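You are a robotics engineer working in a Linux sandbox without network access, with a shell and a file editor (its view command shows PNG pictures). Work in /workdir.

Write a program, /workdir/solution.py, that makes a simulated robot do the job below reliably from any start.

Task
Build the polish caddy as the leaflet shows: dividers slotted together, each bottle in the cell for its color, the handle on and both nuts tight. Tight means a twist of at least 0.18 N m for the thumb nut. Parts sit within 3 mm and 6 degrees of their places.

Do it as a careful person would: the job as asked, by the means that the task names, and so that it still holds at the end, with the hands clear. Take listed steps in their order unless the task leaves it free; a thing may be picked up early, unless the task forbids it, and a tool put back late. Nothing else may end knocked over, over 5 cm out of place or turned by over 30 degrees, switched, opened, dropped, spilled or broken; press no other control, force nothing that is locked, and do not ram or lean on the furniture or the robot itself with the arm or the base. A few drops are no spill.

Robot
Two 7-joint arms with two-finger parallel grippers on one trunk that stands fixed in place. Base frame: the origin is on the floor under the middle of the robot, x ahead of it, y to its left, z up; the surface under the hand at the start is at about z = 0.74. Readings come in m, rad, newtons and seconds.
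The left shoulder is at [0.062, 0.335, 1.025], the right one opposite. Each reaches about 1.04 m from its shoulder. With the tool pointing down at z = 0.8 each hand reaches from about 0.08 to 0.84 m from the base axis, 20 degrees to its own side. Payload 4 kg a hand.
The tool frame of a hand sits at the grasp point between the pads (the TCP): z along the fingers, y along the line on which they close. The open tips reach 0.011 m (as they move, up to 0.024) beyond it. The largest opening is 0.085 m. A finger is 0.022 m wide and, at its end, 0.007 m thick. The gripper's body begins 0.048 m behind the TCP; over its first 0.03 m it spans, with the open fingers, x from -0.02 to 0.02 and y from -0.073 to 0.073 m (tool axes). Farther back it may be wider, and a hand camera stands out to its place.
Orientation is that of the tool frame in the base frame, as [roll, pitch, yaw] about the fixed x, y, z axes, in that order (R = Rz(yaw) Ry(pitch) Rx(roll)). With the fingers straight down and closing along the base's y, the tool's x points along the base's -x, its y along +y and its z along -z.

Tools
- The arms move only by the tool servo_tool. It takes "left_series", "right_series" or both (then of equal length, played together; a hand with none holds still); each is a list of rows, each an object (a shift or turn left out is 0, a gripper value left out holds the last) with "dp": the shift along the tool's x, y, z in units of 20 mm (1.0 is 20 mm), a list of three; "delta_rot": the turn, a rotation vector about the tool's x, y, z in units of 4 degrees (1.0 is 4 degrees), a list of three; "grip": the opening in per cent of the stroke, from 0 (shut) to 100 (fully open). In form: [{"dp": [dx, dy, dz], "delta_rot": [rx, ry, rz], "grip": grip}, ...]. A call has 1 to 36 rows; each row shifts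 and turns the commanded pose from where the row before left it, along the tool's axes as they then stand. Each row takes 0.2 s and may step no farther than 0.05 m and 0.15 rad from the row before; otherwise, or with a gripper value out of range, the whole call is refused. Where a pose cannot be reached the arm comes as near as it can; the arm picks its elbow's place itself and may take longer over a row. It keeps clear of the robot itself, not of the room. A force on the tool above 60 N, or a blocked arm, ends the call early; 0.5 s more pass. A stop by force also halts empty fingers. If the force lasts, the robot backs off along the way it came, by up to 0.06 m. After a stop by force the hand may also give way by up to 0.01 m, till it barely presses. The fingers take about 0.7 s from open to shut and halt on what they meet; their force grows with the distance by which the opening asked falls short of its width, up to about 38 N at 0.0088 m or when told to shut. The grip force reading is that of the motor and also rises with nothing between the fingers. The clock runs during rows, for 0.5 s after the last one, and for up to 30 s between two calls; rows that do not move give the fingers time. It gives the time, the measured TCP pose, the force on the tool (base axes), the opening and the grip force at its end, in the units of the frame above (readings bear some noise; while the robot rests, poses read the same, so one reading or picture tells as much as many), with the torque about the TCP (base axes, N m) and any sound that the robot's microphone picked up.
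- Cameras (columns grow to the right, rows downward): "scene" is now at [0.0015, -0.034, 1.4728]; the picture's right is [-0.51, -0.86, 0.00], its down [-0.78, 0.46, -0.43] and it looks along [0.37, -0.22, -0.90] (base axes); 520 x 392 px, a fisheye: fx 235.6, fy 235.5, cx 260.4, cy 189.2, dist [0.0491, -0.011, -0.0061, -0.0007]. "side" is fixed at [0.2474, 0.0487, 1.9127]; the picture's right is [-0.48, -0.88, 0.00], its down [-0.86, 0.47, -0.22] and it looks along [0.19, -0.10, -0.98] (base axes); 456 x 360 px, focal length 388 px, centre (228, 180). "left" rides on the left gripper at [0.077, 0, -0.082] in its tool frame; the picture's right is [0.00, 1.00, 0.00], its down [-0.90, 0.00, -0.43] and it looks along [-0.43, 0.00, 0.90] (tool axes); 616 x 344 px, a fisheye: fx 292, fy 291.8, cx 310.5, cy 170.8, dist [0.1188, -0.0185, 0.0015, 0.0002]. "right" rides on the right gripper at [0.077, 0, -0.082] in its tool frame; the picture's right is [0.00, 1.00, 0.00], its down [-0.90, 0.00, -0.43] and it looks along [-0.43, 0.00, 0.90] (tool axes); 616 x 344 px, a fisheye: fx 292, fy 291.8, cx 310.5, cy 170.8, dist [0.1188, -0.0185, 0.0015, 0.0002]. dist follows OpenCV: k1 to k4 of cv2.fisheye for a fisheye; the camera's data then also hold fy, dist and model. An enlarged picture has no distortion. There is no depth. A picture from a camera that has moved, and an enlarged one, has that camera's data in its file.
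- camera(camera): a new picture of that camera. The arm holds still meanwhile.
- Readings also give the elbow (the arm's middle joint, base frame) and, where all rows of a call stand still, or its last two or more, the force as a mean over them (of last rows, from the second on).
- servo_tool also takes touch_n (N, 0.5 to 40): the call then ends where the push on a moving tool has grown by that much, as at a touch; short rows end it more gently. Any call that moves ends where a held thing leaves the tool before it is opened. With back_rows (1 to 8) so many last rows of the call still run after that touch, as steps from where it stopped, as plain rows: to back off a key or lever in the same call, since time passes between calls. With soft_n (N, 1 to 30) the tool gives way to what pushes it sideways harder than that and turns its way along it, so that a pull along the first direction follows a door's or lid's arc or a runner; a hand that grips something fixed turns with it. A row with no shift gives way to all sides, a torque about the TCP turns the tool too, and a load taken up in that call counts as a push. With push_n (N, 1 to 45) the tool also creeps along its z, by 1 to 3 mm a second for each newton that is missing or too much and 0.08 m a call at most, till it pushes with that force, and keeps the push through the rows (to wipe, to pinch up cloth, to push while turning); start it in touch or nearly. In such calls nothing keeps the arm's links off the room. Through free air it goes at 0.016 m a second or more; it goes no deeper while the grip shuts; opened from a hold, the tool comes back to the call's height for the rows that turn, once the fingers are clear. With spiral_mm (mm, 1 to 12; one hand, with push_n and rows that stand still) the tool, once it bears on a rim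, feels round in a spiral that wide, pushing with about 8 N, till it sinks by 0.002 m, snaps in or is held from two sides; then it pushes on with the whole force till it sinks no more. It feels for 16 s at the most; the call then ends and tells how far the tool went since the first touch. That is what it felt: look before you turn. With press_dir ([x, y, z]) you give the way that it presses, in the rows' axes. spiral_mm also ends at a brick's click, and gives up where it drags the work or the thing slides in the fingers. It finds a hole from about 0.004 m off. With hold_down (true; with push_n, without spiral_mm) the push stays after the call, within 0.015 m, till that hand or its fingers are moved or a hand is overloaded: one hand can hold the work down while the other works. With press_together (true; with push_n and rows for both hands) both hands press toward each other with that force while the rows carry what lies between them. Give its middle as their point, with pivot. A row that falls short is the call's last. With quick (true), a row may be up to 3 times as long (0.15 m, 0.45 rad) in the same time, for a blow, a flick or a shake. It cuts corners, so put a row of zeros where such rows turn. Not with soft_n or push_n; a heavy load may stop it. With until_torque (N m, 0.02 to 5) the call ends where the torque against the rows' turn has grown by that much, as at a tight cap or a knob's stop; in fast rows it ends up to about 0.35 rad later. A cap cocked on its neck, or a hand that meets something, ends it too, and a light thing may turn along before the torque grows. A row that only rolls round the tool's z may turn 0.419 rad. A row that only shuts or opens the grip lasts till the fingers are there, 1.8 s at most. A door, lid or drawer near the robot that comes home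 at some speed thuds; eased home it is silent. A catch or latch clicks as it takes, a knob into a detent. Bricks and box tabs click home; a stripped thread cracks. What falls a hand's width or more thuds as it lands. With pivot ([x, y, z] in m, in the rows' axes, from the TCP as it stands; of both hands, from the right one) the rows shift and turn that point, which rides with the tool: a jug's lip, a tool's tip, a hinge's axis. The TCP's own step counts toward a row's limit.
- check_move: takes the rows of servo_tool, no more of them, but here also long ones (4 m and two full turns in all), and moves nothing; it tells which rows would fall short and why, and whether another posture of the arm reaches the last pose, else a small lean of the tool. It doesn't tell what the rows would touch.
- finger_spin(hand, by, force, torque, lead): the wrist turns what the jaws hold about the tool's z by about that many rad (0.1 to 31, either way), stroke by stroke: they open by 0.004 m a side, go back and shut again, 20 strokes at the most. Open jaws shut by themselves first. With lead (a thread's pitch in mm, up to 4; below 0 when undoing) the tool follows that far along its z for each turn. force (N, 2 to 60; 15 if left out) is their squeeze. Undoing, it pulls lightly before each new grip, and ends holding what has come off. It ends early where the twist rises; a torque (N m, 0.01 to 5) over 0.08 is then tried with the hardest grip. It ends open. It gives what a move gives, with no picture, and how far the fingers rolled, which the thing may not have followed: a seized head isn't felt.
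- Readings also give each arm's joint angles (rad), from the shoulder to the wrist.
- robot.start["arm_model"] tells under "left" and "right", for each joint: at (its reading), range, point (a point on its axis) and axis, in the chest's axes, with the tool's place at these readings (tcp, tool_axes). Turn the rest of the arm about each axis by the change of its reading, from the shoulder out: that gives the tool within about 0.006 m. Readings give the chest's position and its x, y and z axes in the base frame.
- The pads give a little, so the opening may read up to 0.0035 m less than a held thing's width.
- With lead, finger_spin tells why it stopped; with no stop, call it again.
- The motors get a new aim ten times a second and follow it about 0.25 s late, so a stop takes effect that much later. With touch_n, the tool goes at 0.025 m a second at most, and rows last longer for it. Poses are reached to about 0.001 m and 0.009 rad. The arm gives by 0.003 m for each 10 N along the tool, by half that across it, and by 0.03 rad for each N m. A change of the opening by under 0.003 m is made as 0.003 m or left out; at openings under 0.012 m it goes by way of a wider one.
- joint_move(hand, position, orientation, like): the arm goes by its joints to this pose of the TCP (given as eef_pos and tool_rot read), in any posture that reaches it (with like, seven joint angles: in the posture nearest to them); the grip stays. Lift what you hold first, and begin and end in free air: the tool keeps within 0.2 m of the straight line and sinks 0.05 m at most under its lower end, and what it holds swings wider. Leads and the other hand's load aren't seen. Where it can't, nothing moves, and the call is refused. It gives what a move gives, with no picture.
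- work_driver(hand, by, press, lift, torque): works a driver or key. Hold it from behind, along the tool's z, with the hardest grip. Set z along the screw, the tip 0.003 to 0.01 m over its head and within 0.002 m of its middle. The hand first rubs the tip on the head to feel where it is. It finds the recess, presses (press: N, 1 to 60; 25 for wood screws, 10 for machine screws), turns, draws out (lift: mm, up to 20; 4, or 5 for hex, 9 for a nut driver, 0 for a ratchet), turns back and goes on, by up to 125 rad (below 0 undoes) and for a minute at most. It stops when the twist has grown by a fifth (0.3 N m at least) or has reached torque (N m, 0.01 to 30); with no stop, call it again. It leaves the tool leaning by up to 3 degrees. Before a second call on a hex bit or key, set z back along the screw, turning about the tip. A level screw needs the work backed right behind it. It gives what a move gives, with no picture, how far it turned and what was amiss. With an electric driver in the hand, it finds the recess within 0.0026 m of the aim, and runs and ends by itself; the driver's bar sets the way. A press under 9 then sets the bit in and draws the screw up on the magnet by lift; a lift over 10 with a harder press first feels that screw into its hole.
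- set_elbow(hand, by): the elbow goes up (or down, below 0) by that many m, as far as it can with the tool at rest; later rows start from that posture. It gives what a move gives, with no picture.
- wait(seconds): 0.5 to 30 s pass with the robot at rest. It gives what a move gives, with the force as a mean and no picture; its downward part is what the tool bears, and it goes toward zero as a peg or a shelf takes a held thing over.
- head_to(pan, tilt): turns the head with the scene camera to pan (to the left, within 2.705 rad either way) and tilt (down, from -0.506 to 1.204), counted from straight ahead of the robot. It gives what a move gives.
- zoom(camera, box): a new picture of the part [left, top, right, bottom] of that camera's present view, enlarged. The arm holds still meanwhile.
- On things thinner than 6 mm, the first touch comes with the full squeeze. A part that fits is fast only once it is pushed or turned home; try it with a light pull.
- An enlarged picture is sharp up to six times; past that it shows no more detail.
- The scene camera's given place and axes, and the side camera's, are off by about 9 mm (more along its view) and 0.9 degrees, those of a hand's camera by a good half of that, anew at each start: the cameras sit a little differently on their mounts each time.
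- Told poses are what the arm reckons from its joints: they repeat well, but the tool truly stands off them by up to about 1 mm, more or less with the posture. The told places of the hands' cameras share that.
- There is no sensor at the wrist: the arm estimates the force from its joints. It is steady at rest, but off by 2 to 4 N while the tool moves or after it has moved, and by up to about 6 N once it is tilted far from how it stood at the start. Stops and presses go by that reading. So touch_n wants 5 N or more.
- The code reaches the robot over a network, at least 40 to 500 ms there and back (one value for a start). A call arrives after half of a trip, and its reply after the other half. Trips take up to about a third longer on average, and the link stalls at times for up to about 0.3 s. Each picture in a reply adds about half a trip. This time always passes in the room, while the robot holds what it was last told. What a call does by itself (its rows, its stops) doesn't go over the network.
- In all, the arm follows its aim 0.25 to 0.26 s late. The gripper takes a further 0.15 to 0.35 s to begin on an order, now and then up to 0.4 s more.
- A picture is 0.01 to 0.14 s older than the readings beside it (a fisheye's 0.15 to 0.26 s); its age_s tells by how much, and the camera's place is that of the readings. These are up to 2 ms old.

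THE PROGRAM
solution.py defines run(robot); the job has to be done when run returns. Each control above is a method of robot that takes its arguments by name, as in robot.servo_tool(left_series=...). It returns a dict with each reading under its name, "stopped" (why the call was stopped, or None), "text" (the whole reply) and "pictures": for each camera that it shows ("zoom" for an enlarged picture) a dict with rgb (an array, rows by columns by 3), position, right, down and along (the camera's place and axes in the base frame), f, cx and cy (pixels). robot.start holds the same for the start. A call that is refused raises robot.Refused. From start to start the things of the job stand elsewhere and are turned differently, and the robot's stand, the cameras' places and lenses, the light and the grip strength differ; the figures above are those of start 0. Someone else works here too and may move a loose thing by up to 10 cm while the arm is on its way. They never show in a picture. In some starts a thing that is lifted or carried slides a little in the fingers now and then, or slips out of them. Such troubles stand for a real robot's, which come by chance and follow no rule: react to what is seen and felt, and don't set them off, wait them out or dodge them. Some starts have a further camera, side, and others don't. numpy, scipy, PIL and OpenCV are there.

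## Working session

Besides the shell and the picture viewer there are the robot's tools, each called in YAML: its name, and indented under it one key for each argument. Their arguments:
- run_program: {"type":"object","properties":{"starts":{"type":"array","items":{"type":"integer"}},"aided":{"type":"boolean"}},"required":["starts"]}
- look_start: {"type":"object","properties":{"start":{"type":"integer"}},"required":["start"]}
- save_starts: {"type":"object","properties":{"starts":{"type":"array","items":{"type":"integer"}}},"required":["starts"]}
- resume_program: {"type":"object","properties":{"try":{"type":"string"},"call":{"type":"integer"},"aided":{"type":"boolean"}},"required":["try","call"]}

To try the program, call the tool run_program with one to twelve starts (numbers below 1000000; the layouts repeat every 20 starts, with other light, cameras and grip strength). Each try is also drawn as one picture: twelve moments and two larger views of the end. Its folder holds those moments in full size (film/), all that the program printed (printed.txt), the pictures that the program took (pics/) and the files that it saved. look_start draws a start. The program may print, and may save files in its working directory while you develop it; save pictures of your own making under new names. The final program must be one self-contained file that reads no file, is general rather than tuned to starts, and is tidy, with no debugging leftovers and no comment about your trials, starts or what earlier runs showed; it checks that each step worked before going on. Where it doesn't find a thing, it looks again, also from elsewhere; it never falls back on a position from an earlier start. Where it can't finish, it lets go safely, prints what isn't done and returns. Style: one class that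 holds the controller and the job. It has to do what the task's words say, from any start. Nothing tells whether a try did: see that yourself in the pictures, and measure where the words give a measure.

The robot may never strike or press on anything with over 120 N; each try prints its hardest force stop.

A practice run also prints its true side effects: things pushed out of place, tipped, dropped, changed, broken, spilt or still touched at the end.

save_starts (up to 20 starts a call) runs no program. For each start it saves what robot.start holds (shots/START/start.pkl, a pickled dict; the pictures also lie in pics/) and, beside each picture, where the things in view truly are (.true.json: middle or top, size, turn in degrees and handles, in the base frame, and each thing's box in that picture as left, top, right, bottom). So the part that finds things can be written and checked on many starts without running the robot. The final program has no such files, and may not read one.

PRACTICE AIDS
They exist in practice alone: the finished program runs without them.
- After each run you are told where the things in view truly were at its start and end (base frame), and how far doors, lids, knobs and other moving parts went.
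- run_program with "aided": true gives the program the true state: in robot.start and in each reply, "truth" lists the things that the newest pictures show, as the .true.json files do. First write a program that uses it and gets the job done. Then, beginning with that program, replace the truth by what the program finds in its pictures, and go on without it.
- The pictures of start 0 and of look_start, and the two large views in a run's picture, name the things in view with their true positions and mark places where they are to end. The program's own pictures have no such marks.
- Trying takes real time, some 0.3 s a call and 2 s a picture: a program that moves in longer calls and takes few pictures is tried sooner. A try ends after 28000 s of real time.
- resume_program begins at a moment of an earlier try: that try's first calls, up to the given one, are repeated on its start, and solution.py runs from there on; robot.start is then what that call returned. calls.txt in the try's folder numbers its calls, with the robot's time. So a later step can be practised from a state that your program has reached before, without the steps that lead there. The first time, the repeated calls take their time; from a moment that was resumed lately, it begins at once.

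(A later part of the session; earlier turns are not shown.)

```bash
cd /workdir && cat src/e_find.py src/ee_fallen.py
```

```text
    # ---- Finding things on the table ----

    @staticmethod
    def raster(view):
        """The column and row of each pixel."""
        return np.dstack(np.indices(view.rgb.shape[:2], np.int16)[::-1])

    def underlay(self, view):
        """For each pixel, the point of the table's plane that lies behind it."""
        rays = (self.raster(view) - view.centre) / view.f @ view.pose[:3, :2].T + view.pose[:3, 2]
        rays *= (TABLE - view.pose[2, 3]) / np.minimum(rays[..., 2:], -1e-3)
        return np.float32(rays + view.pose[:3, 3])

    def balance(self, view):
        """Notes where a picture could show the table, and its tints as under even, white light."""
        spots = self.underlay(view)[..., :2]
        view.ground = ((spots > (GRID_X[0] - 0.04, GRID_Y[0])) & (spots < (GRID_X[-1], GRID_Y[-1]))).all(2)
        middle = np.float32(np.clip((spots - (0.55, -0.1)) / (0.35, 0.65), -1, 1))
        uv = self.raster(view)[5::10, 5::10].reshape(-1, 2)
        bare = self.nearest(view, uv, self.solids(view, list(self.things.values()) + view.arms))[0] < 0
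        bare &= (np.abs(middle[uv[:, 1], uv[:, 0]]) < 1).all(1)
        u, v = uv[bare if bare.sum() > 40 else slice(None)].T
        rgb = np.float32(cv2.GaussianBlur(view.rgb, (0, 0), 0.8)) + 1
        rgb *= 140 / np.median(rgb[v, u], axis=0)
        terms = np.dstack([np.ones_like(rgb[..., 0]), middle, middle ** 2, middle.prod(2)])
        light, slope = np.log(rgb[v, u] / 140), np.zeros(6)
        for _ in range(6):
            weighted = terms[v, u].T / (1 + (((light.T - terms[v, u] @ slope) / 0.1) ** 2).mean(0)) ** 2
            slope = np.linalg.solve(weighted @ terms[v, u] + 3 * np.eye(6), weighted @ light.mean(1))
        view.tints = self.tint(rgb / np.exp(np.clip(terms @ np.float32(slope), -0.3, 0.3))[..., None])

    def likeness(self, view, stuff):
        """For each pixel, how much it looks like this material and unlike the table."""
        if view.tints is None:
            self.balance(view)
        rivals = ["table"] + ["walnut"] * (stuff in ("red", "orange", "brass"))
        own, *rivals = ((view.tints - self.tint(COLOURS[name])) ** 2 for name in [stuff] + rivals)
        nearer = np.min([(rival - own) @ np.float32([0.12, 0.08, 0.03]) ** -2 for rival in rivals], axis=0)
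        alike = np.exp(-0.5 * own @ np.float32([0.35, 0.16, 0.16]) ** -2) * (0.5 + 0.5 * np.tanh(nearer / 4))
        return cv2.morphologyEx(alike, cv2.MORPH_CLOSE, np.ones((31, 31))) if stuff == "paper" else alike

    def evidence(self, view, stuff, others):
        """The likeness to a material where the table could be seen in the picture, and a mask of those pixels."""
        covered = np.zeros(view.rgb.shape[:2], np.uint8)
        for solid in self.solids(view, others + view.arms):
            if solid.depth.min() > 0.01:
                cv2.fillConvexPoly(covered, cv2.convexHull(np.int32(solid.uv)), 1)
        likeness = self.likeness(view, stuff)
        clear = np.float32(np.pad((view.ground * (1 - widen(covered, 1)))[1:-1, 1:-1], 1))
        return np.dstack([likeness * clear, clear])

    def peaks(self, views, evidence, clouds, hull, postures, free):
        """Poses on the table at which the points of each material meet its colour in the pictures."""
        pad, layers, found = 64, {}, []

        def layer(stuff, level):
            """The mean likeness in all views over the grid at one height."""
            if (stuff, level) not in layers:
                grid = np.stack(np.broadcast_arrays(GRID_X[:, None], GRID_Y, TABLE + level * CELL), 2)
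                total = sum(self.sample(image, self.pixels(view, grid)[0])
                            for view, image in zip(views, evidence[stuff]))
                layers[stuff, level] = np.pad(total[..., 0] / np.maximum(total[..., 1], 1), pad, "edge")
            return layers[stuff, level]

        def agreement(stuff, marks):
            marks = marks[::len(marks) // 64 + 1] + (pad, pad, 0)
            return sum(layer(stuff, level)[i:i + len(GRID_X), j:j + len(GRID_Y)] for i, j, level in marks) / len(marks)

        for posture in postures:
            marks = {stuff: np.round(place(posture, points) / CELL).astype(int) for stuff, points in clouds.items()}
            hidden = np.zeros((2 * pad, 2 * pad), np.uint8)  # the table under and behind the thing
            shadow = place(posture, hull) @ [[0, 1], [1, 0], [0, 0.7]]
            cv2.fillConvexPoly(hidden, cv2.convexHull(np.int32(shadow / CELL + pad)), 1)
            around = np.pad(np.argwhere(widen(hidden, 5) > widen(hidden, 2)) - pad, ((0, 0), (0, 1)))
            scores = [agreement(stuff, points) - 1.5 * agreement(stuff, around) for stuff, points in marks.items()]
            score = free * np.maximum(scores, 0).prod(0) ** (1 / len(scores))
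            tops = np.argwhere((score >= cv2.dilate(score, np.ones((7, 7)))) & (score > 0.06))
            found += [(score[i, j], pose((GRID_X[i], GRID_Y[j], TABLE)) @ posture) for i, j in tops]
        return [frame for _, frame in sorted(found, key=lambda entry: -entry[0])[:80]]

    def contrast(self, views, evidence, clouds, hull, frame):
        """How much more the pictures show the thing's colours inside its outline than round it."""
        inside, outside = np.zeros((2, 2, len(clouds)))
        star = np.array([(np.cos(angle), np.sin(angle)) for angle in np.arange(8) * np.pi / 4])
        for k, view in enumerate(views):
            uv, depth = self.pixels(view, place(frame, hull))
            if depth.min() > 0.03:
                grown = uv[:, None] + star * 7 * MM * view.f / depth.mean()
                ring = cv2.convexHull(np.float32(grown).reshape(-1, 2))[:, 0]
                marks = np.cumsum(np.linalg.norm(ring - np.roll(ring, 1, 0), axis=1))
                ring = np.dstack([np.interp(np.linspace(0, marks[-1], 64), marks, u, period=marks[-1]) for u in ring.T])
                for j, (stuff, points) in enumerate(clouds.items()):
                    within = self.pixels(view, place(frame, points[None]))[0]
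                    inside[:, j] += self.sample(evidence[stuff][k], within).mean((0, 1))
                    outside[:, j] += self.sample(evidence[stuff][k], ring).mean((0, 1))
        return np.mean(inside[0] / np.maximum(inside[1], 0.8) - 2 * outside[0] / np.maximum(outside[1], 0.1))

    def assembly(self, thing):
        """A thing as one body with the parts that sit on it."""
        riders = [moved(part.pieces, part.offset) for part in self.parts if part.on is thing]
        return Record(pieces=sum(riders, thing.pieces), pose=thing.pose, play=play((20, 20, 0), (0, 0, 8)))

    def others(self, *things):
        """All known things but these and the parts that sit on them."""
        return [other for other in self.things.values()
                if not any(other is thing or other.on is thing for thing in things)]

    def note(self, thing, frame):
        """Notes where a thing stands, and with it the parts that sit on it."""
        thing.pose, self.things[thing.name] = frame, thing
        for part in self.parts:
            if part.on is thing:
                self.note(part, frame @ part.offset)

    def attach(self, part, carrier, offset):
        part.on, part.offset = carrier, offset
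        self.note(part, carrier.pose @ offset)

    def forget(self, part):
        """Notes that a part is not known to be where it was."""
        part.on = None
        self.things.pop(part.name, None)

    def settle(self, views, thing, frame, reach):
        """The thing's assembly, fitted to the pictures from this pose on; it slides and turns on the table only."""
        level = flat(frame)
        trial = self.assembly(thing)
        trial.pieces, trial.pose = moved(trial.pieces, np.linalg.inv(level) @ frame), level
        self.fit([copy(view) for view in views], [trial], self.others(thing), np.geomspace(reach, 1.5 * MM, 5))
        trial.pose = trial.pose @ np.linalg.inv(level) @ frame
        return trial

    def locate(self, views, thing):
        """Searches for a thing, standing or fallen, whichever is likelier first; tells whether it is found."""
        ways = [self.scan] * bool(thing.postures) + [self.rummage] * (thing.former is not None)
        return any(way(views, thing) for way in (ways if thing.name in self.things else ways[::-1]))

    def scan(self, views, thing):
        """Notes a thing where it fits the pictures best, standing on the table; tells whether it does anywhere."""
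        others, pieces = self.others(thing), self.assembly(thing).pieces
        clouds, hull = samples(pieces, 200, 0.08), corners(pieces)
        evidence = {stuff: [self.evidence(view, stuff, others) for view in views] for stuff in clouds}
        contrast = partial(self.contrast, views, evidence, clouds, hull)
        frames = self.peaks(views, evidence, clouds, hull, thing.postures, relief(others, GRID_X, GRID_Y) < MM)
        tried, merit, best = [], 0.1, None
        for frame in sorted(frames, key=contrast, reverse=True)[:8]:
            frame = climb(contrast, frame, np.abs(hull).max())
            if merit < 0.3 and all(np.abs(place(frame - other, hull)).max() > 0.008 for other in tried):
                tried.append(frame)
                trial = self.settle(views, thing, frame, 14 * MM)
                colour = max(contrast(trial.pose), 0.2 * (trial.seen > 600))  # a long outline speaks for itself
                if (value := colour * trial.match * min(trial.seen / 40, 1)) > merit and trial.match > 0.45:
                    merit, best = value, trial
        if best:
            self.note(thing, best.pose)
        return best is not None

    def confirm(self, views, thing, reach, least):
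        """Tells whether a thing still stands about where it was, and notes its place anew."""
        trial = self.settle(views, thing, thing.pose, reach)
        if there := trial.seen > 20 and trial.match > least:
            self.note(thing, trial.pose)
        return there

    # ---- Finding a part that has fallen ----

    def news(self, view):
        """For each pixel, how clearly it has changed since work on the present part began."""
        before, slack = np.zeros_like(view.rgb), 1
        for earlier in self.before:
            if earlier.name == view.name:
                uv, slack = np.float32(self.pixels(earlier, self.underlay(view))[0]), max(round(view.f / earlier.f), 1)
                cv2.remap(earlier.rgb, uv, None, cv2.INTER_LINEAR, before, cv2.BORDER_TRANSPARENT)
        known = before.any(2) if before.any() else slice(None)
        now, before = (np.log(cv2.GaussianBlur(np.float32(rgb), (0, 0), slack) + 12) for rgb in (view.rgb, before))
        now -= np.median((now - before)[known])
        return np.clip(np.maximum(now - widen(before, slack), -widen(-before, slack) - now).max(2) / 0.06 - 0.3, 0, 1)

    @staticmethod
    def grain(view, depth):
        """For each pixel, the sharp edge there that no known thing explains, as a vector at twice its direction."""
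        shade = cv2.GaussianBlur(np.log(np.float32(view.rgb).mean(2) + 12), (0, 0), view.blur)
        slope, millimetre = np.dstack(np.gradient(shade)) @ (1j, 1) * view.blur, view.f * MM / np.median(depth)
        sharp = np.clip((np.abs(slope) - cv2.GaussianBlur(np.abs(slope), (0, 0), 2.5 * view.blur)) / 0.004 - 0.5, 0, 1)
        known = widen(np.uint8(np.abs(cv2.Laplacian(depth, -1)) * view.f > 0.3 * depth), int(millimetre) + 1)
        edges = np.exp(2j * np.angle(slope)) * sharp * (1 - 0.8 * known)
        return cv2.GaussianBlur(np.dstack([edges.real, edges.imag]), (0, 0), 1.5 * millimetre)

    def clues(self, view, part):
        """For each pixel: how much it speaks for the part being there, how far off known things are, its grain."""
        stuffs, shape = list(samples(part.pieces, 1)), view.rgb.shape[:2]
        likeness = np.minimum(np.max([self.likeness(view, stuff) for stuff in stuffs], axis=0) / 0.4, 1)
        likeness = np.maximum(likeness, self.likeness(view, "marble") * ("wood" in stuffs))  # in glare
        uv, solids = self.raster(view).reshape(-1, 2), self.solids(view, self.others(part) + view.arms)
        index, depth = self.nearest(view, uv, solids)
        ghost = self.nearest(view, uv, self.solids(view, [Record(pieces=part.pieces, pose=part.former)]))[1] < depth
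        alike = np.array([solid.part.stuff in stuffs + ["paper"] for solid in solids] + [False])[index]
        ghost, alike = (widen(np.uint8(mask).reshape(shape), int(view.f / 300) + 1) for mask in (ghost, alike))
        news = self.news(view)  # it says nothing where the part was, and little in front of the part's own colours
        vote = likeness * np.where(alike, 0.25 + np.where(ghost, 0.1, 0.45 * news), np.maximum(news, ghost)) - 0.35
        depth = np.float32(depth).reshape(shape)
        return np.float32(np.dstack([cv2.GaussianBlur(vote, (0, 0), 1.5), depth, self.grain(view, depth)]))

    def hunches(self, views, part, low, high, rim=()):
        """Poses between two corners in which a part would explain the pictures, best first; and their rating."""
        def read(view, image, spots):
            """Picture positions, votes and grain of these points; the latter two are zero where they are hidden."""
            uv, depth = self.pixels(view, spots)
            vote, limit, real, imaginary = np.moveaxis(self.sample(image, uv), 2, 0)
            seen = (depth < limit + 4 * MM) & ((uv > 0) & (uv < len(image))).all(2)
            return uv @ (1, 1j), vote * seen, (real + 1j * imaginary) * seen

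        def rate(frames, rim=()):
            """The votes within the outline and the grain along a rim, less a toll for sinking in or floating."""
            spots = place(frames, points)
            sunk = self.sample(heights, (spots[..., 1::-1] - (MAP_Y[0], MAP_X[0])) / MM) + TABLE - spots[..., 2]
            rating = -np.clip(sunk / (3 * MM) - 0.3, 0, 1).mean(1) - np.clip(-sunk.max(1) / 0.04, 0, 1)
            for view, image in clues:
                sight = np.einsum("ni,nij->nj", view.pose[:3, 3] - spots.mean(1), frames[:, :3, :3])
                facing = np.maximum(sight @ normals.T, 0) / np.linalg.norm(sight, axis=1, keepdims=True)
                rating += 4 * (read(view, image, spots)[1] * facing).mean(1) / len(clues)
                if len(rim):
                    uv, _, grain = read(view, image, place(frames, rim))
                    rating -= 4 * (grain * np.exp(-2j * np.angle(np.roll(uv, 1, 1) - uv))).real.mean(1) / len(clues)
            return rating

        clues, (points, normals) = [(view, self.clues(view, part)) for view in views], skin(part.pieces, 160)
        heights = cv2.erode(relief(self.others(part), MAP_X, MAP_Y), np.ones((3, 3)))
        chance, count, middle = self.chance, 400, points.mean(0)
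        scatter = chance.uniform(low, high, (500, 500, 3))
        odds = np.float64(sum(read(view, image, scatter)[1] for view, image in clues)).clip(0).ravel() ** 4 + 1e-12
        frames = np.array([pose(spot, turn) @ pose(-point) for spot, turn, point in zip(
            chance.choice(scatter.reshape(-1, 3), count, p=odds / odds.sum()),
            Rotation.random(count, chance).as_matrix(), chance.choice(points, count))])
        best, nudges = rate(frames, rim), np.tile(np.eye(4), (count, 1, 1))
        size = np.linalg.norm(points - middle, axis=1).max()
        for step in np.geomspace(12 * MM, MM, 200):
            nudges[:, :3, :3] = Rotation.from_rotvec(chance.normal(0, step / size, (count, 3))).as_matrix()
            nudges[:, :3, 3] = middle - nudges[:, :3, :3] @ middle + chance.normal(0, step / 2, (count, 3))
            ratings = rate(frames @ nudges, rim)
            frames, best = np.where((ratings > best)[:, None, None], frames @ nudges, frames), np.maximum(ratings, best)
        return frames[np.argsort(-best)], rate

    def poise(self, views, part, frame, reach):
        """The part, fitted freely to the pictures from this pose on."""
        middle = pose(corners(part.pieces).mean(0))
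        body = Record(pieces=moved(part.pieces, np.linalg.inv(middle)), pose=frame @ middle, play=play(15, 20))
        views = [Record(**{**vars(view), "play": np.minimum(view.play, play(1, 0.1))}) for view in views]
        self.fit(views, [body], self.others(part), np.geomspace(reach, 1.2 * MM, 5), keen=True)
        return Record(pose=body.pose @ np.linalg.inv(middle), match=body.match * min(body.seen / 80, 1))

    def notches(self, view, part, frame):
        """How plainly a picture shows the slots of a divider that lies so; below zero where it fails to."""
        marks = np.array([[(x + side, 0, z) for x, z in part.slots] for side in (-6, -2, 0, 2, 6)]) * MM
        uv, depth = self.pixels(view, place(frame, marks))
        limit = self.nearest(view, uv.reshape(-1, 2), self.solids(view, self.others(part) + view.arms))[1]
        clear = ((depth < limit.reshape(5, -1) + 4 * MM) & ((uv > 0) & (uv < len(view.rgb))).all(2)).all(0)
        left, *slot, right = np.log(self.sample(view.rgb, uv).mean(2) + 12)
        plain = np.clip((np.abs(slot - (left + right) / 2).max(0) - np.abs(left - right)) / 0.2, 0, 1)
        facing = abs((view.pose - frame)[:3, 3] @ frame[:3, 1]) / depth.mean()
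        return np.mean((plain - 0.5) * clear) * min(2 * facing, 1)

    def inspect(self, part, guess):
        """The best fit of a part to close pictures round a guessed pose, with its merit."""
        def trial(frame):
            body = self.poise(views, part, frame, 7 * MM)
            slots = np.mean([self.notches(view, part, body.pose) for view in views]) if part.slots else 0
            return Record(**vars(body), merit=body.match * (1 + slots) + rate(body.pose[None])[0])

        hull, chance = corners(part.pieces), self.chance
        middle, size = place(guess, hull.mean(0)), np.ptp(hull, axis=0).max() / 2 + 0.01
        views = [self.look(name, middle, size + 0.03) for name in self.mounts]
        frames, rate = self.hunches(views, part, middle - size, middle + size, part.rim)
        flip = about(hull.mean(0), (np.pi, 0, 0))
        starts = [guess] + distinct(frames, hull, 5 * MM)[:16]
        bodies = [trial(frame @ turn) for frame in starts for turn in (pose(), flip)]
        for count in np.repeat((10, 4, 2, 1), 20):  # hops from ever fewer of the best fits
            bodies.sort(key=lambda body: -body.merit)
            k, (shift, turn) = chance.integers(count), np.split(chance.normal(0, play((10, 4, 8), (20, 3, 3))), 2)
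            hop = pose(shift) @ about(hull.mean(0), turn) @ (flip if chance.random() < 0.25 else pose())
            bodies[k] = max(bodies[k], trial(bodies[k].pose @ hop), key=lambda body: body.merit)
        return max(bodies, key=lambda body: body.merit)

    def rummage(self, views, part):
        """Searches for a part that may lie anywhere and anyhow; tells whether it is found."""
        hull, best = corners(part.pieces), Record(merit=0)
        frames, _ = self.hunches(views, part, (GRID_X[0], GRID_Y[0], TABLE), (GRID_X[-1], GRID_Y[-1], TABLE + 0.1))
        for guess in distinct(frames, hull.mean(0, keepdims=True), 0.04)[:3] + [part.former]:
            if best.merit < 1.25:
                best = max(best, self.inspect(part, guess), key=lambda body: body.merit)
        if best.merit < 0.75 or best.match < 0.5:
            return False
        level = pose(turn=(0, 0, bearing(best.pose[2, :2]) * (len(part.symmetries) > 2)))  # a round part's y
        part.slack = SNUG
        self.note(part, bedded(best.pose @ level, hull))
        for carrier in (self.base, self.rack, self.strip):
            if relief([carrier], *place(part.pose, hull.mean(0))[:2, None]).any():
                self.attach(part, carrier, np.linalg.inv(carrier.pose) @ part.pose)
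        return True
```

```bash
cd /workdir && cat src/f_survey.py src/g_plan.py
```

```text
    # ---- Getting to know the table ----

    def visit(self, hand, point, side, tilt, distance):
        """Takes a hand to a vantage, kept above everything."""
        tool = self.vantage(hand, point, side, tilt, distance)
        room = self.headroom(self.skyline(), place(tool, hand_cloud(STROKE))).min()
        self.travel(hand, self.within_reach(hand, lifted(tool, max(0.01 - room, 0))))

    def portrait(self, name, thing, margin=0.02):
        return self.look(name, place(thing.pose, corners(self.assembly(thing).pieces)), margin)

    def overview(self):
        """Pictures of the whole table, with both hands out of the way."""
        for hand in HANDS:
            self.rest(hand)
        return ([self.look("scene", (0.54, y, TABLE), 0.36) for y in (0.28, -0.1, -0.48)]
                + [self.look(hand, (0.56, y, TABLE), 0.45) for hand, y in zip(HANDS, (0.05, -0.15))])

    def search(self, views, thing):
        """Finds a thing in these pictures, or else in further ones from over the table."""
        if self.locate(views, thing):
            return
        self.things = {other.name: other for other in self.others(thing)}
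        for hand, x, y in (("right", 0.42, -0.5), ("right", 0.68, -0.3), ("right", 0.42, -0.15),
                           ("left", 0.42, 0.2), ("left", 0.68, 0.05)):
            point = np.array([x, y, TABLE])
            self.visit(hand, point, bearing(point - self.shoulders[hand]) + 100 * DEG * np.sign(y), 20 * DEG, 0.42)
            view = self.look(hand, point, 0.3)
            self.rest(hand)
            if self.locate([view], thing):
                return
        raise RuntimeError(f"the {thing.name} is not to be found")

    def calibrate(self):
        """Finds how the cameras sit on their mounts, from pictures of the base; gives those pictures."""
        views, mounts = [], {name: Record(pose=pose(), play=play(6, 0.6)) for name in HANDS}
        middle = place(self.base.pose, (0, 0, 0.02))
        for hand in HANDS:
            for side, tilt, distance in ((-80, 25, 0.27), (0, 40, 0.34), (80, 25, 0.36)):
                self.visit(hand, middle, bearing(middle - self.shoulders[hand]) + side * DEG, tilt * DEG, distance)
                views.append(self.portrait(hand, self.base, 0.03))
            self.rest(hand)
            views.append(self.portrait(hand, self.base, 0.03))
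        scene = self.portrait("scene", self.base, 0.04)
        in_scene, base = self.assembly(self.base), self.assembly(self.base)
        scene.play = play(9, 0.9)
        self.fit([scene], [in_scene], [], np.geomspace(14 * MM, MM, 7))
        if in_scene.match < 0.5:
            return None
        self.locate(views[1::4] + views[2::4], self.base)
        base.pose = max(self.base.pose @ spins(2), key=lambda frame: frame[:3, 0] @ in_scene.pose[:3, 0])
        for view in views:
            view.mount, view.play = mounts[view.name], play(0.5, 0.09)
        self.fit(views, [base], [], np.array([16, 10, 6, 3, 1.5, 0.8]) * MM, mounts.values())
        if min(self.settle([view], self.base, base.pose, 1.5 * MM).match for view in views) < 0.4:
            return None
        self.note(self.base, base.pose)
        scene.pose = base.pose @ np.linalg.inv(in_scene.pose) @ scene.pose
        self.mounts["scene"] = np.linalg.inv(camera_pose(self.lenses["scene"])) @ scene.pose
        for hand in HANDS:
            self.mounts[hand] = self.mounts[hand] @ mounts[hand].pose
        return views + [scene]

    def lettering(self, view, frame):
        """How much fine print a picture shows on the front of a base that stands so; None without a clear sight."""
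        patch = np.broadcast_arrays(np.arange(-24, 24, 0.5), -47.5, np.arange(3.5, 11, 0.5)[:, None])
        face = place(frame, np.stack(patch, 2) * MM)
        uv, depth = self.pixels(view, face)
        sight = view.pose[:3, 3] - face.mean((0, 1))
        detail = -frame[:3, 1] @ sight / (sight @ sight) * view.f * MM  # pixels per mm
        if detail < 0.5 or (uv < 0).any() or (uv > view.rgb.shape[1::-1]).any():
            return None
        limit = self.nearest(view, uv.reshape(-1, 2), self.solids(view, self.others(self.base) + view.arms))[1]
        if (limit < depth.ravel()).mean() > 0.02:
            return None
        level = np.log(self.sample(view.rgb, uv).mean(2) + 12)
        return (level - gaussian_filter1d(level, 5, axis=1))[:, 16:-16].std(0).mean()

    def face_front(self, views):
        """Turns the base's frame so that its FRONT print is at -y."""
        frames = [self.base.pose @ turn for turn in spins(2)]
        for hand, side in ((None, 0), ("left", 130), ("right", -130), ("left", 45), ("right", -45)):
            if hand:
                self.visit(hand, self.base.pose[:3, 3], side * DEG, 45 * DEG, 0.3)
                views = [self.portrait(hand, self.base)]
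                self.rest(hand)
            marks = [[mark for view in views if (mark := self.lettering(view, frame)) is not None] for frame in frames]
            votes = [np.median(seen) - 0.06 if seen else 0 for seen in marks]
            if abs(votes[0] - votes[1]) > 0.025:
                self.note(self.base, frames[np.argmax(votes)])
                self.base.postures = spins(30, np.pi, bearing(self.base.pose[:3, 0]) - np.pi / 2)
                return
        raise RuntimeError("the front of the base cannot be made out")

    def survey(self):
        for hand in HANDS:
            self.rest(hand)
        self.call("head_to", pan=-0.15, tilt=1.0)
        self.call("wait", seconds=0.5)
        self.lenses["scene"] = self.call("camera", camera="scene")["pictures"]["scene"]
        for _ in range(3):
            views = self.overview()[:3]
            for thing in (self.leaflet, self.base):
                self.search(views, thing)
            if portraits := self.calibrate():
                break
        else:
            raise RuntimeError("the cameras do not agree on where the base is")
        views = self.overview()
        loose = sorted((part for part in self.parts if not part.on), key=lambda part: part.name == "white bottle")
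        for thing in [self.leaflet, self.strip, self.rack] + loose:
            self.search(views, thing)
        self.face_front(portraits)
        racks = [self.portrait(name, self.rack) for name in ("scene", "left")]
        same, turned = (self.settle(racks, self.rack, self.rack.pose @ turn, 4 * MM) for turn in spins(2))
        self.note(self.rack, (turned if turned.match > same.match + 0.08 else same).pose)
        self.rack.postures = spins(30, np.pi, bearing(self.rack.pose[:3, 0]) - np.pi / 2)
        first, second = self.parts[-2:]
        if (first.pose - second.pose)[:3, 3] @ self.base.pose[:3, 0] < 0:
            first.pose, second.pose = second.pose, first.pose
        footprints = [place(thing.pose, corners(thing.pieces))[:, :2] for thing in self.things.values()]
        self.bounds = ConvexHull(np.vstack(footprints)).equations  # the table reaches at least this far

    def refresh(self, part):
        """Looks whether anything has been moved, and gives the pictures; the base and this part have to be found."""
        views = self.overview()
        carried = [grip.part for grip in self.held.values()]
        standing = [thing for thing in self.others(self.leaflet, *carried) if not thing.on]
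        missing = [thing for thing in standing if not self.confirm(views, thing, 5 * MM, 0.45)]
        for thing in missing + [part] * (part.name not in self.things):
            if thing is (part.on or part) or thing is self.base:
                self.search(views, thing)
            else:
                self.locate(views, thing)
        return views

    # ---- Choosing hands and grasps ----

    def effort(self, hand, tool, maps, width):
        """How awkward a tool pose is; infinite where the hand cannot get."""
        if -tool[2, 2] < np.cos(STEEPEST) or (twist := abs(self.twist(hand, tool))) > 165 * DEG:
            return np.inf
        if not (self.reaches(hand, tool) and self.reaches(hand, lifted(tool, 0.1))):
            return np.inf
        points = place(tool, hand_cloud(round(width, 3)))
        room = max(margin * (self.headroom(heights, points).min() > 0) for margin, heights in zip(MARGINS, maps))
        lean, stretch = np.arccos(min(-tool[2, 2], 1)), np.linalg.norm(self.outward(hand, tool)) / (UPPER_ARM + FOREARM)
        balks = sum((np.abs(between(tool, other)) < play(90, 12)).all() for other in self.balked)
        return (lean / 0.4) ** 2 + (twist / 2.2) ** 4 + 3 * stretch ** 20 + 16 / room + 8 * balks if room else np.inf

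    def options(self, part, frame, maps, grasps, slack, sweep=(pose(),)):
        """For each hand and grasp that can be at a part in this pose, the least effort and the symmetry giving it."""
        found = {}
        for hand, way in product(HANDS, grasps):
            efforts = [max(self.effort(hand, tool, maps, way.width + slack) for tool in frame @ turn @ sweep @ way.pose)
                       for turn in part.symmetries]
            if (effort := min(efforts) + way.toll) < np.inf:
                found[hand, id(way)] = Record(hand=hand, grasp=way, effort=effort,
                                              turn=part.symmetries[np.argmin(efforts)])
        return found

    def improvise(self, part, heights):
        """Grasps for a part as it lies: at each pinch, square to it or more upright, and as deep as there is room."""
        ways, points = [], cloud(part.pieces, CELL)
        for line, side, pitch in product(part.pinches, (-1, 1), (0, -20, 20, -40, 40)):
            across, width = side * part.pose[:3, :3] @ line.axis, round(line.width + part.slack, 3)
            slope = np.arcsin(np.clip(across[2], -1, 1))
            for slant in np.unique(np.clip(slope * np.array([0, 0.5, 1]), -25 * DEG, 25 * DEG)):
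                turn = Rotation.from_euler("xz", (slope - slant, bearing(across) - np.pi / 2)).as_matrix()
                pad = fingertips(width) - line.width / 2 / MM * abs(np.sin(slant))
                tool = pose(place(part.pose, line.point), turn) @ grasp(0, (0, 0, 0), pad, pitch).pose
                for depth in (8, 4, 2, 1, 0) if -tool[2, 2] > np.cos(STEEPEST) else ():
                    hold = np.linalg.inv(part.pose) @ tool @ pose((0, 0, depth * MM))
                    if (self.headroom(heights, place(part.pose @ hold, hand_cloud(width))).min() > 0.2 * MM
                            and not clashes(place(np.linalg.inv(hold), points), width, 1.5 * MM)):
                        ways.append(Record(width=line.width, pose=hold, toll=5 + 40 * slant ** 2 + 12 / (1 + depth)))
                        break
        return ways

    @staticmethod
    def pair(takes, puts):
        """The hand and grasp that suit both ends of a carry best."""
        plans = [Record(hand=take.hand, grasp=take.grasp, turn=take.turn, put=put, effort=take.effort + put.effort)
                 for key, take in takes.items() if (put := puts.get(key))]
        return min(plans, key=lambda plan: plan.effort, default=Record(effort=np.inf))

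    @staticmethod
    def offer(puts, key, **put):
        if key not in puts or put["effort"] < puts[key].effort:
            puts[key] = Record(**put)

    def free_spots(self, part):
        """Places on the bare table with room for a part, nearest to it first."""
        room = cv2.distanceTransform(np.uint8(relief(self.others(part), GRID_X, GRID_Y) == 0), cv2.DIST_L2, 5) * CELL
        spots = {(GRID_X[i], GRID_Y[j], TABLE): room[i, j] for i in range(0, 150, 8) for j in range(0, len(GRID_Y), 8)
                 if (self.bounds @ (GRID_X[i], GRID_Y[j], 1)).max() < -0.02}
        needed = min(np.ptp(corners(part.pieces), axis=0).max() / 2 + 0.06, 0.8 * max(spots.values()))
        roomy = [spot for spot in spots if spots[spot] >= needed]
        return sorted(roomy, key=lambda spot: np.linalg.norm(spot - part.pose[:3, 3]))

    def add_stops(self, part, maps, takes, puts):
        """Adds the ways on that lead over up to three stops on the table, and as a last resort any stop at all."""
        spots, points = self.free_spots(part), place(part.pose, corners(part.pieces))
        postures = [*part.stops, pose(-np.r_[points.mean(0)[:2], points[:, 2].min() - 0.01]) @ part.pose]
        frames = [pose(spot) @ posture for spot in spots[::len(spots) // 10 + 1] for posture in postures]
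        grasps = {id(way): way for way in part.grasps + part.spares + [take.grasp for take in takes.values()]}.values()
        stops = [(frame, self.options(part, frame, maps, grasps, SNUG)) for frame in frames]
        for frame, options in stops * 3:
            onward = min(self.pair(options, puts).effort + 10, 200)
            for key, option in options.items():
                self.offer(puts, key, effort=option.effort + onward, stop=frame @ option.turn, partner=None)

    def add_handovers(self, part, maps, takes, puts):
        """Adds the ways on in which the other hand takes the part over, the two hands pointing down in a V."""
        for (key, take), put, turn in product(takes.items(), list(puts.values()), part.symmetries):
            tools = {take.hand: take.grasp.pose, put.hand: turn @ put.grasp.pose}
            if len(tools) < 2 or not -0.35 < tools["left"][:3, 2] @ tools["right"][:3, 2] < 0.5:
                continue
            widths = {way.hand: round(way.grasp.width + SNUG, 3) for way in (take, put)}
            points = place(np.linalg.inv(tools["left"]) @ tools["right"], hand_cloud(widths["right"]))
            if clashes(points, widths["left"], 4 * MM):
                continue
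            left, right = (tools[hand][:3, 2] for hand in HANDS)
            upright = Rotation.align_vectors([(0, 1, 0), (0, 0, -1)], [right - left, right + left])[0].as_matrix()
            for spin in spins(3, 90 * DEG, -30 * DEG):
                frame = pose(MEETING) @ spin @ pose(turn=upright) @ pose(-(tools["left"] + tools["right"])[:3, 3] / 2)
                effort = sum(self.effort(hand, frame @ tools[hand], maps, widths[hand]) for hand in HANDS)
                self.offer(puts, key, effort=effort + put.effort + 20, stop=frame,
                           partner=Record(hand=put.hand, grasp=put.grasp, turn=turn))

    def plan(self, part, aside):
        """How to carry a part on: to its place or, where no one grasp will do, to the other hand or to a stop."""
        maps = self.terrain(part, MARGINS)
        takes = {(hand, id(grip.grasp)): Record(hand=hand, grasp=grip.grasp, effort=0, turn=pose())
                 for hand, grip in self.held.items()}
        takes = takes or self.options(part, part.pose, maps, part.grasps + part.spares, part.slack)
        puts = self.options(part, self.base.pose @ part.goal, maps, part.grasps, SNUG, part.sweep)
        puts = {key: Record(**vars(put), stop=None) for key, put in puts.items() if not aside}
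        if self.pair(takes, puts).effort > 30 and not part.threaded:
            if not self.held:
                more = self.options(part, part.pose, maps, self.improvise(part, maps[0]), part.slack)
                takes.update(sorted(more.items(), key=lambda item: item[1].effort)[:30])
            if not part.stops:
                self.add_handovers(part, maps, takes, puts)
            self.add_stops(part, maps, takes, puts)
        return self.pair(takes, puts)

    def shifts(self, part, points, maps):
        """Level ways and distances by which a part can slide to where there is room for the fingers, best first."""
        def room(shift):
            return min(sum(self.headroom(maps[-1], pair + shift).min() > -MM for pair in fingers), 4)

        def outside(spots):
            return (self.bounds @ (*spots.mean(0)[:2], 1)).max()

        fingers, found, bare = [], [], self.terrain(part, [0])[0]
        for line in part.pinches:
            if abs((across := part.pose[:3, :3] @ line.axis)[2]) < 0.75:
                lowest = place(part.pose, line.point) - (0, 0, abs(across[2]) * line.width / 2)
                fingers.append(lowest + np.outer((-1, 1), across * (1, 1, 0)) * (line.width / 2 + 0.01))
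        length = np.linalg.svd(points - points.mean(0), full_matrices=False)[2][0]
        sunk, limit = min(self.headroom(bare, points).min(), 0) - 2 * MM, max(outside(points), 0.03)
        for turn, axis in product(spins(24), (length, (part.on or self.rack).pose[:3, 0])):
            way, merits = turn[:3, :3] @ (np.cos(bearing(axis)), np.sin(bearing(axis)), 0), {}
            for distance in np.arange(10, 140, 5) * MM:
                if self.headroom(bare, spots := points + distance * way).min() < sunk or outside(spots) > limit:
                    break
                merits[distance] = room(distance * way) - 10 * distance + 2 * abs(way @ length)
            found += [(merits[distance], way, distance) for distance in sorted(merits, key=merits.get)[::-3][:3]]
        return [shift[1:] for shift in sorted(found, key=lambda shift: -shift[0])]

    def plan_stroke(self, part):
        """How shut fingers can push a part from behind to more room; None where they cannot."""
        maps, points = self.terrain(part, MARGINS), place(part.pose, cloud(part.pieces, 2 * MM))
        for way, distance in self.shifts(part, points[::len(points) // 500 + 1], maps):
            strokes = []
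            for aside, turn in product(np.arange(-12, 13, 4) * MM, np.arange(4) * np.pi / 2):
                track = stance(points.mean(0), bearing(way)) @ pose((0, aside, 0))
                along, across, _ = place(np.linalg.inv(track), points).T
                along = np.where(np.abs(across) < 0.012, along, 1)
                rear = points[along < along.min() + 5 * MM, 2]
                start = (*place(track, (along.min() - 0.018, 0, 0))[:2], rear.min() + 0.02)
                path = [stance(start + step * way, bearing(way) + turn) for step in np.linspace(0, distance + 0.01, 12)]
                short = 1.1 * MM - min(self.headroom(maps[0], place(tool, hand_cloud(0))).min() for tool in path)
                path = [lifted(tool, max(short, 0)) for tool in path]
                if (path[0][2, 3] - fingertips(0) * MM < rear.max() - 1.3 * MM
                        and not clashes(place(np.linalg.inv(path[0]), points), 0, 2 * MM)):
                    strokes += [Record(hand=hand, path=path, way=way, effort=400 * (abs(aside) + max(short, 0))
                                       + max(self.effort(hand, tool, maps, 0) for tool in path)) for hand in HANDS]
            best = min(strokes, key=lambda stroke: stroke.effort, default=None)
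            if best and best.effort < np.inf:
                return best
        return None
```

```bash
cd /workdir && cat src/h_job.py src/z_run.py; cat mk.sh
```

```text
    # ---- Carrying parts ----

    def feels(self, hand, way):
        """Tells whether the fingers stand as far apart as they should in this grasp."""
        return abs(self.state[hand + "_width"] - way.width) < min(0.5 * way.width, 3.5 * MM)

    def backed(self, tool, distance):
        """A tool pose drawn back from a part: up along the pads, or straight back while the other hand holds it."""
        way = -tool[:3, 2] if self.held else (0, 0, 1) - tool[2, 1] * tool[:3, 1]
        return pose(distance * way / np.linalg.norm(way)) @ tool

    def withdraw(self, hand):
        """Opens the fingers a little and draws them clear."""
        self.held.pop(hand, None)
        self.grip(hand, self.state[hand + "_width"] + SNUG + MM)
        self.move(hand, self.within_reach(hand, self.backed(self.tool(hand), 0.06)), 0.012)

    def lower(self, hand, goal):
        """Goes to a pose until something is felt; gives the height that is left."""
        for _ in range(3):
            before, load = self.tool(hand)[:3, 3], hand in self.held
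            way = (goal[:3, 3] - before) / max(np.linalg.norm(goal[:3, 3] - before), 1e-9)
            if (self.move(hand, goal, 0.005, touch_n=7) or (self.tool(hand)[:3, 3] - before) @ way < 1.5 * MM
                    or load != (hand in self.held)):
                break
        return self.tool(hand)[2, 3] - goal[2, 3]

    def watch(self, hand, part, *frames):
        """Pictures of a part, where it is and in these poses, from all three cameras; this hand's sets the frame."""
        points = np.vstack([place(frame, corners(part.pieces)) for frame in (part.pose, *frames)])
        views = [self.look(name, points, 0.07) for name in self.mounts if name != hand]
        views.append(self.look(hand, points, 0.045))
        views[-1].play, views[-1].weight = play(0.05, 0.01), 2
        return views

    def sees(self, hand, part, reach):
        """Looks at a part from the hand that comes for it and notes its pose anew; tells whether it is there."""
        for holder, grip in list(self.held.items()):
            body = self.poise(self.watch(hand, part), part, part.pose, reach)
            if body.match > 0.4:
                part.pose, grip.hold = body.pose, np.linalg.inv(self.tool(holder)) @ body.pose
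            return body.match > 0.4
        carrier = part.on or part
        view = self.portrait(hand, carrier, 0.03)
        view.play = play(0.5, 0.05)
        return self.confirm([view], carrier, reach, 0.35) or self.confirm(self.watch(hand, part), carrier, reach, 0.35)

    def approach(self, part, plan):
        """Brings the open fingers round a part, looking at it on the way down; tells whether they got there."""
        def tool(distance):
            return self.backed(part.pose @ plan.turn @ plan.grasp.pose, distance)

        hand, planned = plan.hand, part.pose
        self.grip(hand, plan.grasp.width + part.slack)
        if not self.travel(hand, tool(0.08)):
            return False
        for distance, reach in ((0.04, 10 * MM), (0, 4 * MM)):
            seen = part.name in self.things and self.sees(hand, part, reach)
            if not seen or np.abs(part.pose - planned)[:3, 3].max() > 0.012:
                self.balked.append(tool(0))
                return False
            if self.lower(hand, tool(distance)) > 2 * MM:
                self.move(hand, self.backed(self.tool(hand), 0.05))
                self.balked.append(tool(0))
                self.doubt(part)
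                return False
        return True

    def doubt(self, part):
        """Has a part that lies loose searched for anew."""
        if not (self.held or part.threaded):
            self.forget(part)

    def pick(self, part, plan):
        """Takes a part, from where it lies or from the other hand, and lifts it; tells whether the hand has it."""
        hand = plan.hand
        if not self.approach(part, plan):
            return False
        self.grip(hand, 0)
        if not self.feels(hand, plan.grasp):
            self.balked.append(self.tool(hand))
            self.doubt(part)
            self.withdraw(hand)
            return False
        holders, part.on = list(self.held), None
        self.held[hand] = Record(part=part, grasp=plan.grasp, hold=np.linalg.inv(plan.grasp.pose), rounds=0)
        self.note(part, self.tool(hand) @ self.held[hand].hold)
        for holder in holders:
            self.withdraw(holder)
            self.rest(holder)
        self.move(hand, lifted(self.tool(hand), 0.03), 0.006)
        return hand in self.held

    def pass_on(self, part, plan):
        """Takes the held part to its stop: on the table, where it is let go, or in the air for the other hand."""
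        hand, partner = plan.hand, plan.put.partner
        tool = plan.put.stop @ np.linalg.inv(self.held[hand].hold)
        if not (self.travel(hand, lifted(tool, 0.03)) and self.held):
            return
        if partner:
            part.slack = SNUG
            self.pick(part, partner)
            self.rest(partner.hand)
        elif self.lower(hand, lifted(tool, -0.02)) > 4 * MM:
            self.withdraw(hand)
            self.forget(part)
        else:
            self.balked.append(tool)

    def shove(self, part):
        """Pushes a part that cannot be grasped where it lies to where it has more room."""
        if stroke := self.plan_stroke(part):
            hand, start, end = stroke.hand, stroke.path[0], stroke.path[-1]
            self.grip(hand, 0)
            if self.travel(hand, lifted(start, 0.05)) and self.lower(hand, start) < 2 * MM:
                self.lower(hand, end)
                self.move(hand, pose(-3 * MM * stroke.way) @ self.tool(hand))
            self.move(hand, lifted(self.tool(hand), 0.05))

    # ---- Putting parts in their places ----

    def gauge(self, hand, part, reach):
        """Fits a part and the base to new pictures; gives the base's pose as this hand sees it."""
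        views = self.watch(hand, part, self.base.pose @ part.goal)
        base = Record(pieces=self.base.pieces, pose=self.base.pose, play=play((5, 5, 0.1), (0.05, 0.05, 2)))
        pivot = self.tool(hand) @ pose((0, 0, 0.013)) if hand in self.held else part.pose
        offset, give = np.linalg.inv(pivot) @ part.pose, part.give if hand in self.held else play((2, 2, 4), 2)
        body = Record(pieces=moved(part.pieces, offset), pose=pivot, play=give)
        self.fit(views, [base, body], [thing for thing in self.others(part) if thing is not self.base],
                 np.geomspace(reach, 0.8 * MM, 5))
        if base.match < 0.4 or body.match < 0.3 or body.seen < 15:
            return None
        self.note(self.base, flat(base.pose))
        part.pose = body.pose @ offset
        if hand in self.held:
            self.held[hand].hold = np.linalg.inv(self.tool(hand)) @ part.pose
        return base.pose

    def insert(self, hand, part, goal, aim):
        """Lines the held part up over its goal on the base and lets it down; tells whether it went in."""
        def tool(height):
            return lifted(base @ goal, height) @ np.linalg.inv(grip.hold) @ pose(aim)

        def ease(height, slack):
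            """Down in short steps, each of which takes out what the last one missed."""
            for step in (5 * MM,) + (2.5 * MM, 0) * 4:
                if self.lower(hand, tool(height + step)) > 1.5 * MM or hand not in self.held:
                    return False
                if np.abs(between(tool(height), self.tool(hand))[:2]).max() < slack and not step:
                    break
            return True

        grip = self.held[hand]
        for height, reach, slack in ((0.009, 12 * MM, np.inf), (0.0015, 3 * MM, 0.5 * part.clearance)):
            base = self.gauge(hand, part, reach)
            if base is None or hand not in self.held or not ease(part.depth + height, slack):
                return False
        if part.kind == "divider":  # one that catches with an end turns in the fingers, which is not felt
            self.lower(hand, tool(part.depth - 4 * MM))
            if (base := self.gauge(hand, part, 6 * MM)) is None or hand not in self.held:
                return False
            if place(part.pose - base @ goal, corners(part.pieces))[:, 2].max() > part.depth - 1.5 * MM:
                return False
        height = part.landing - 5 * MM + self.lower(hand, tool(part.landing - 5 * MM))
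        if part.kind == "nut" and height > part.depth - 2 * MM:  # the stud's tip tells how high it is in the fingers
            grip.hold = np.linalg.inv(self.tool(hand)) @ lifted(part.pose, part.depth - height)
        return hand in self.held and height < part.landing + 4 * MM

    def seat(self, part, plan):
        """Takes the held part to its place on the base; tells whether it got there."""
        hand, goal = plan.hand, part.goal @ plan.put.turn
        self.held[hand].rounds += 1
        for aim in AIMS:
            hover = lifted(self.base.pose @ goal, part.depth + 0.04) @ np.linalg.inv(self.held[hand].hold)
            if np.linalg.norm((hover - self.tool(hand))[:2, 3]) > 0.02:
                there = self.travel(hand, hover)
            else:
                there = self.move(hand, lifted(self.tool(hand), hover[2, 3] - self.tool(hand)[2, 3]), 0.01)
            if there and hand in self.held and self.insert(hand, part, goal, np.r_[aim, 0] * part.clearance):
                del self.held[hand]
                self.attach(part, self.base, lifted(part.goal, part.landing))
                part.threaded, part.slack = part.kind == "nut", SNUG
            if not (there and hand in self.held):
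                break
        return part.on is self.base

    def sits(self, hand, part):
        """Looks whether a part is in its place, and notes where it is."""
        base = self.gauge(hand, part, 5 * MM)
        if base is None:
            self.doubt(part)
            return False
        offset = np.linalg.inv(base) @ part.pose
        self.attach(part, self.base, part.offset if part.threaded else offset)
        miss = between(part.goal, offset)
        return np.hypot(*miss[:2]) < 3.5 * MM and miss[2] < 3 * MM and offset[2, 2] > np.cos(3 * DEG)

    # ---- Tightening a nut ----

    def screw(self, part, plan):
        """Runs the nut between the fingers down its stud stroke by stroke; tells whether it ends tight.

        When the nut stops, the pads ride up on its knurl, which shows in their opening. The twist
        is then read against the arm's reading with the fingers open.
        """
        def nut(turn=0.0):
            return self.base.pose @ part.offset @ plan.put.turn @ pose(turn=(0, 0, turn))

        def arc(start, end):
            turns = np.linspace(start, end, int(abs(end - start) / 0.135) + 2)
            return [lifted(nut(turn) @ hold, lead * (turn - first)) for turn in turns]

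        def stroke(ends):
            """Gives the angle at which it ended, and the twist if the pads rode up."""
            widths, torques = [self.grip(hand, 0)], []
            for start, end in zip([first, *ends], ends):
                origin, *path = arc(start, end)
                if not (self.feels(hand, plan.grasp) and self.follow(hand, path, origin=origin)):
                    return None, None
                widths.append(self.state[hand + "_width"])
                torques.append(self.state[hand + "_ft_torque"][2])
                if stuck := len(ends) > 1 and widths[-1] - min(widths) > 0.45 * MM:
                    break
            self.grip(hand, loose)
            return end, max(torques) - self.state[hand + "_ft_torque"][2] if stuck else None

        def room(way):
            turns = way * np.arange(0, 61, 5) * DEG
            free = takewhile(lambda turn: self.effort(hand, nut(turn) @ plan.grasp.pose, maps, loose) < np.inf, turns)
            return way * max([20 * DEG, *np.abs(list(free))])

        hand, maps = plan.hand, self.terrain(part, MARGINS[1:2])
        lead, loose, twists = THREAD / (2 * np.pi), plan.grasp.width + SNUG, []
        hold, first, last = np.linalg.inv(nut()) @ self.tool(hand), room(1), room(-1)
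        for count in range(int((part.landing + 3 * MM) / lead / min(first - last, 60 * DEG))):
            height = (part.offset - part.goal)[2, 3]
            near = height < 1.6 * MM
            if not self.follow(hand, arc(wrap(attitude(self.tool(hand))[0] - attitude(nut() @ hold)[0]), first)[1:]):
                return False
            end, twist = stroke(np.arange(first, max(last, first - 60 * DEG), -5 * DEG) - 5 * DEG if near else [last])
            if end is None:
                return False
            hold = plan.grasp.pose
            self.attach(part, self.base, lifted(part.goal, max(height - lead * (first - end), 0)))
            if (near or count % 5 == 0) and not self.confirm(self.watch(hand, part), self.base, 12 * MM, 0.35):
                return False
            twists += [] if twist is None else [twist]
            if len(twists) >= 2 and max(twists) > TIGHT:
                return True
        return False

    # ---- The job ----

    def advance(self, part, plan):
        """Takes a part one leg further; tells whether it is then in its place, with the fingers still round it."""
        if plan.effort == np.inf:
            if not (self.held or part.threaded):
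                self.shove(part)
            self.doubt(part)
        elif part.threaded:  # lifting it would lift the base
            plan.turn = plan.put.turn
            return self.approach(part, plan)
        elif plan.hand in self.held or self.pick(part, plan):
            if plan.put.stop is None:
                return self.seat(part, plan)
            self.pass_on(part, plan)
        return False

    def install(self, part):
        self.balked = []
        for attempt in range(12):
            views = self.refresh(part)
            if attempt == 0:  # what to compare with, should a part fall
                self.before = views
                for other in self.parts:
                    other.former = other.pose
            plan = self.plan(part, aside=any(grip.rounds >= 2 for grip in self.held.values()))
            if self.advance(part, plan):
                fast = part.threaded and self.screw(part, plan) or part.kind != "nut"
                self.withdraw(plan.hand)
                part.done = self.sits(plan.hand, part) and fast
            if part.done:
                return
        raise RuntimeError(f"the {part.name} does not go into its place")

    def clear_away(self):
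        """Puts down what is still held and takes the hands away."""
        for part in self.parts * 3:
            if any(grip.part is part for grip in self.held.values()):
                self.advance(part, self.plan(part, aside=True))
        for hand in HANDS:
            self.rest(hand)

    def build(self):
        try:
            try:
                self.survey()
                for part in self.parts:
                    self.install(part)
            finally:
                self.clear_away()
        except (RuntimeError, self.robot.Refused) as trouble:
            print(f"Stopped: {trouble}.")
        left = [part.name for part in self.parts if not part.done]
        print(f"Not done: {', '.join(left)}." if left else "The caddy is built.")


def run(robot):
    CaddyBuilder(robot).build()
#!/bin/bash
cd /workdir; export LC_ALL=C
if [ "$1" = final ]; then cat src/[a-z]*_*.py > solution.py; else cat src/[a-y]*_*.py dev.py $1 > solution.py; fi
python3 -m pyflakes solution.py 2>/dev/null; python3 -c "import solution"; wc -l solution.py
```

```bash
cd /workdir && cp -r src src_035 && ls runs | tail -15 && printf 'def run(robot):\n    print("time check only")\n' > solution.py && head -3 runs/034_start52/calls.txt
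```

```text
030_start108
030_start109
031_start105
032_start107
033_start107
034_start52
034_start53
034_start54
034_start55
034_start56
034_start57
034_start58
034_start59
034_start60
034_start61
1 7.9 s servo_tool
2 9.5 s servo_tool
3 17.4 s servo_tool
```

resume_program:
  try: "034_start52"
  call: 1

```text
start 52: the program ran to its end; ended at 8 s after 0 calls; force stops 0; side effects: none; picture: runs/035_start52/film.png
truly, at the start (base frame, m): caddy base middle [0.399, -0.163, 0.759], turned -98.0 degrees; long divider middle [0.422, 0.225, 0.767], turned -75.0 degrees; short divider middle [0.359, 0.269, 0.767], turned -75.0 degrees; short divider middle [0.389, 0.156, 0.767], turned -75.0 degrees; short divider middle [0.311, 0.256, 0.767], turned -75.0 degrees; short divider middle [0.34, 0.144, 0.767], turned -75.0 degrees; gel polish bottle middle [0.301, -0.512, 0.778], turned -38.0 degrees; gel polish bottle middle [0.284, -0.314, 0.778], turned -113.0 degrees; gel polish bottle middle [0.329, -0.381, 0.778], turned 153.0 degrees; gel polish bottle middle [0.345, -0.455, 0.778], turned 95.0 degrees; gel polish bottle middle [0.393, -0.618, 0.778], turned -71.0 degrees; gel polish bottle middle [0.368, -0.528, 0.778], turned 178.0 degrees; gel polish bottle middle [0.285, -0.157, 0.778], turned 44.0 degrees; gel polish bottle middle [0.566, -0.403, 0.778], turned -32.0 degrees; gel polish bottle middle [0.267, -0.625, 0.778], turned -28.0 degrees; gel polish bottle middle [0.257, -0.426, 0.778], turned 131.0 degrees
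truly, at the end (base frame, m): caddy base middle [0.399, -0.163, 0.759], turned -98.0 degrees; long divider middle [0.422, 0.225, 0.767], turned -75.0 degrees; short divider middle [0.359, 0.269, 0.767], turned -75.0 degrees; short divider middle [0.389, 0.156, 0.767], turned -75.0 degrees; short divider middle [0.311, 0.256, 0.767], turned -75.0 degrees; short divider middle [0.34, 0.144, 0.767], turned -75.0 degrees; gel polish bottle middle [0.301, -0.512, 0.778], turned -38.0 degrees; gel polish bottle middle [0.284, -0.314, 0.778], turned -113.0 degrees; gel polish bottle middle [0.329, -0.381, 0.778], turned 153.0 degrees; gel polish bottle middle [0.345, -0.455, 0.778], turned 95.0 degrees; gel polish bottle middle [0.393, -0.618, 0.778], turned -71.0 degrees; gel polish bottle middle [0.368, -0.528, 0.778], turned 178.0 degrees; gel polish bottle middle [0.285, -0.157, 0.778], turned 44.0 degrees; gel polish bottle middle [0.566, -0.403, 0.778], turned -32.0 degrees; gel polish bottle middle [0.267, -0.625, 0.778], turned -28.0 degrees; gel polish bottle middle [0.257, -0.426, 0.778], turned 131.0 degrees
time check only
```

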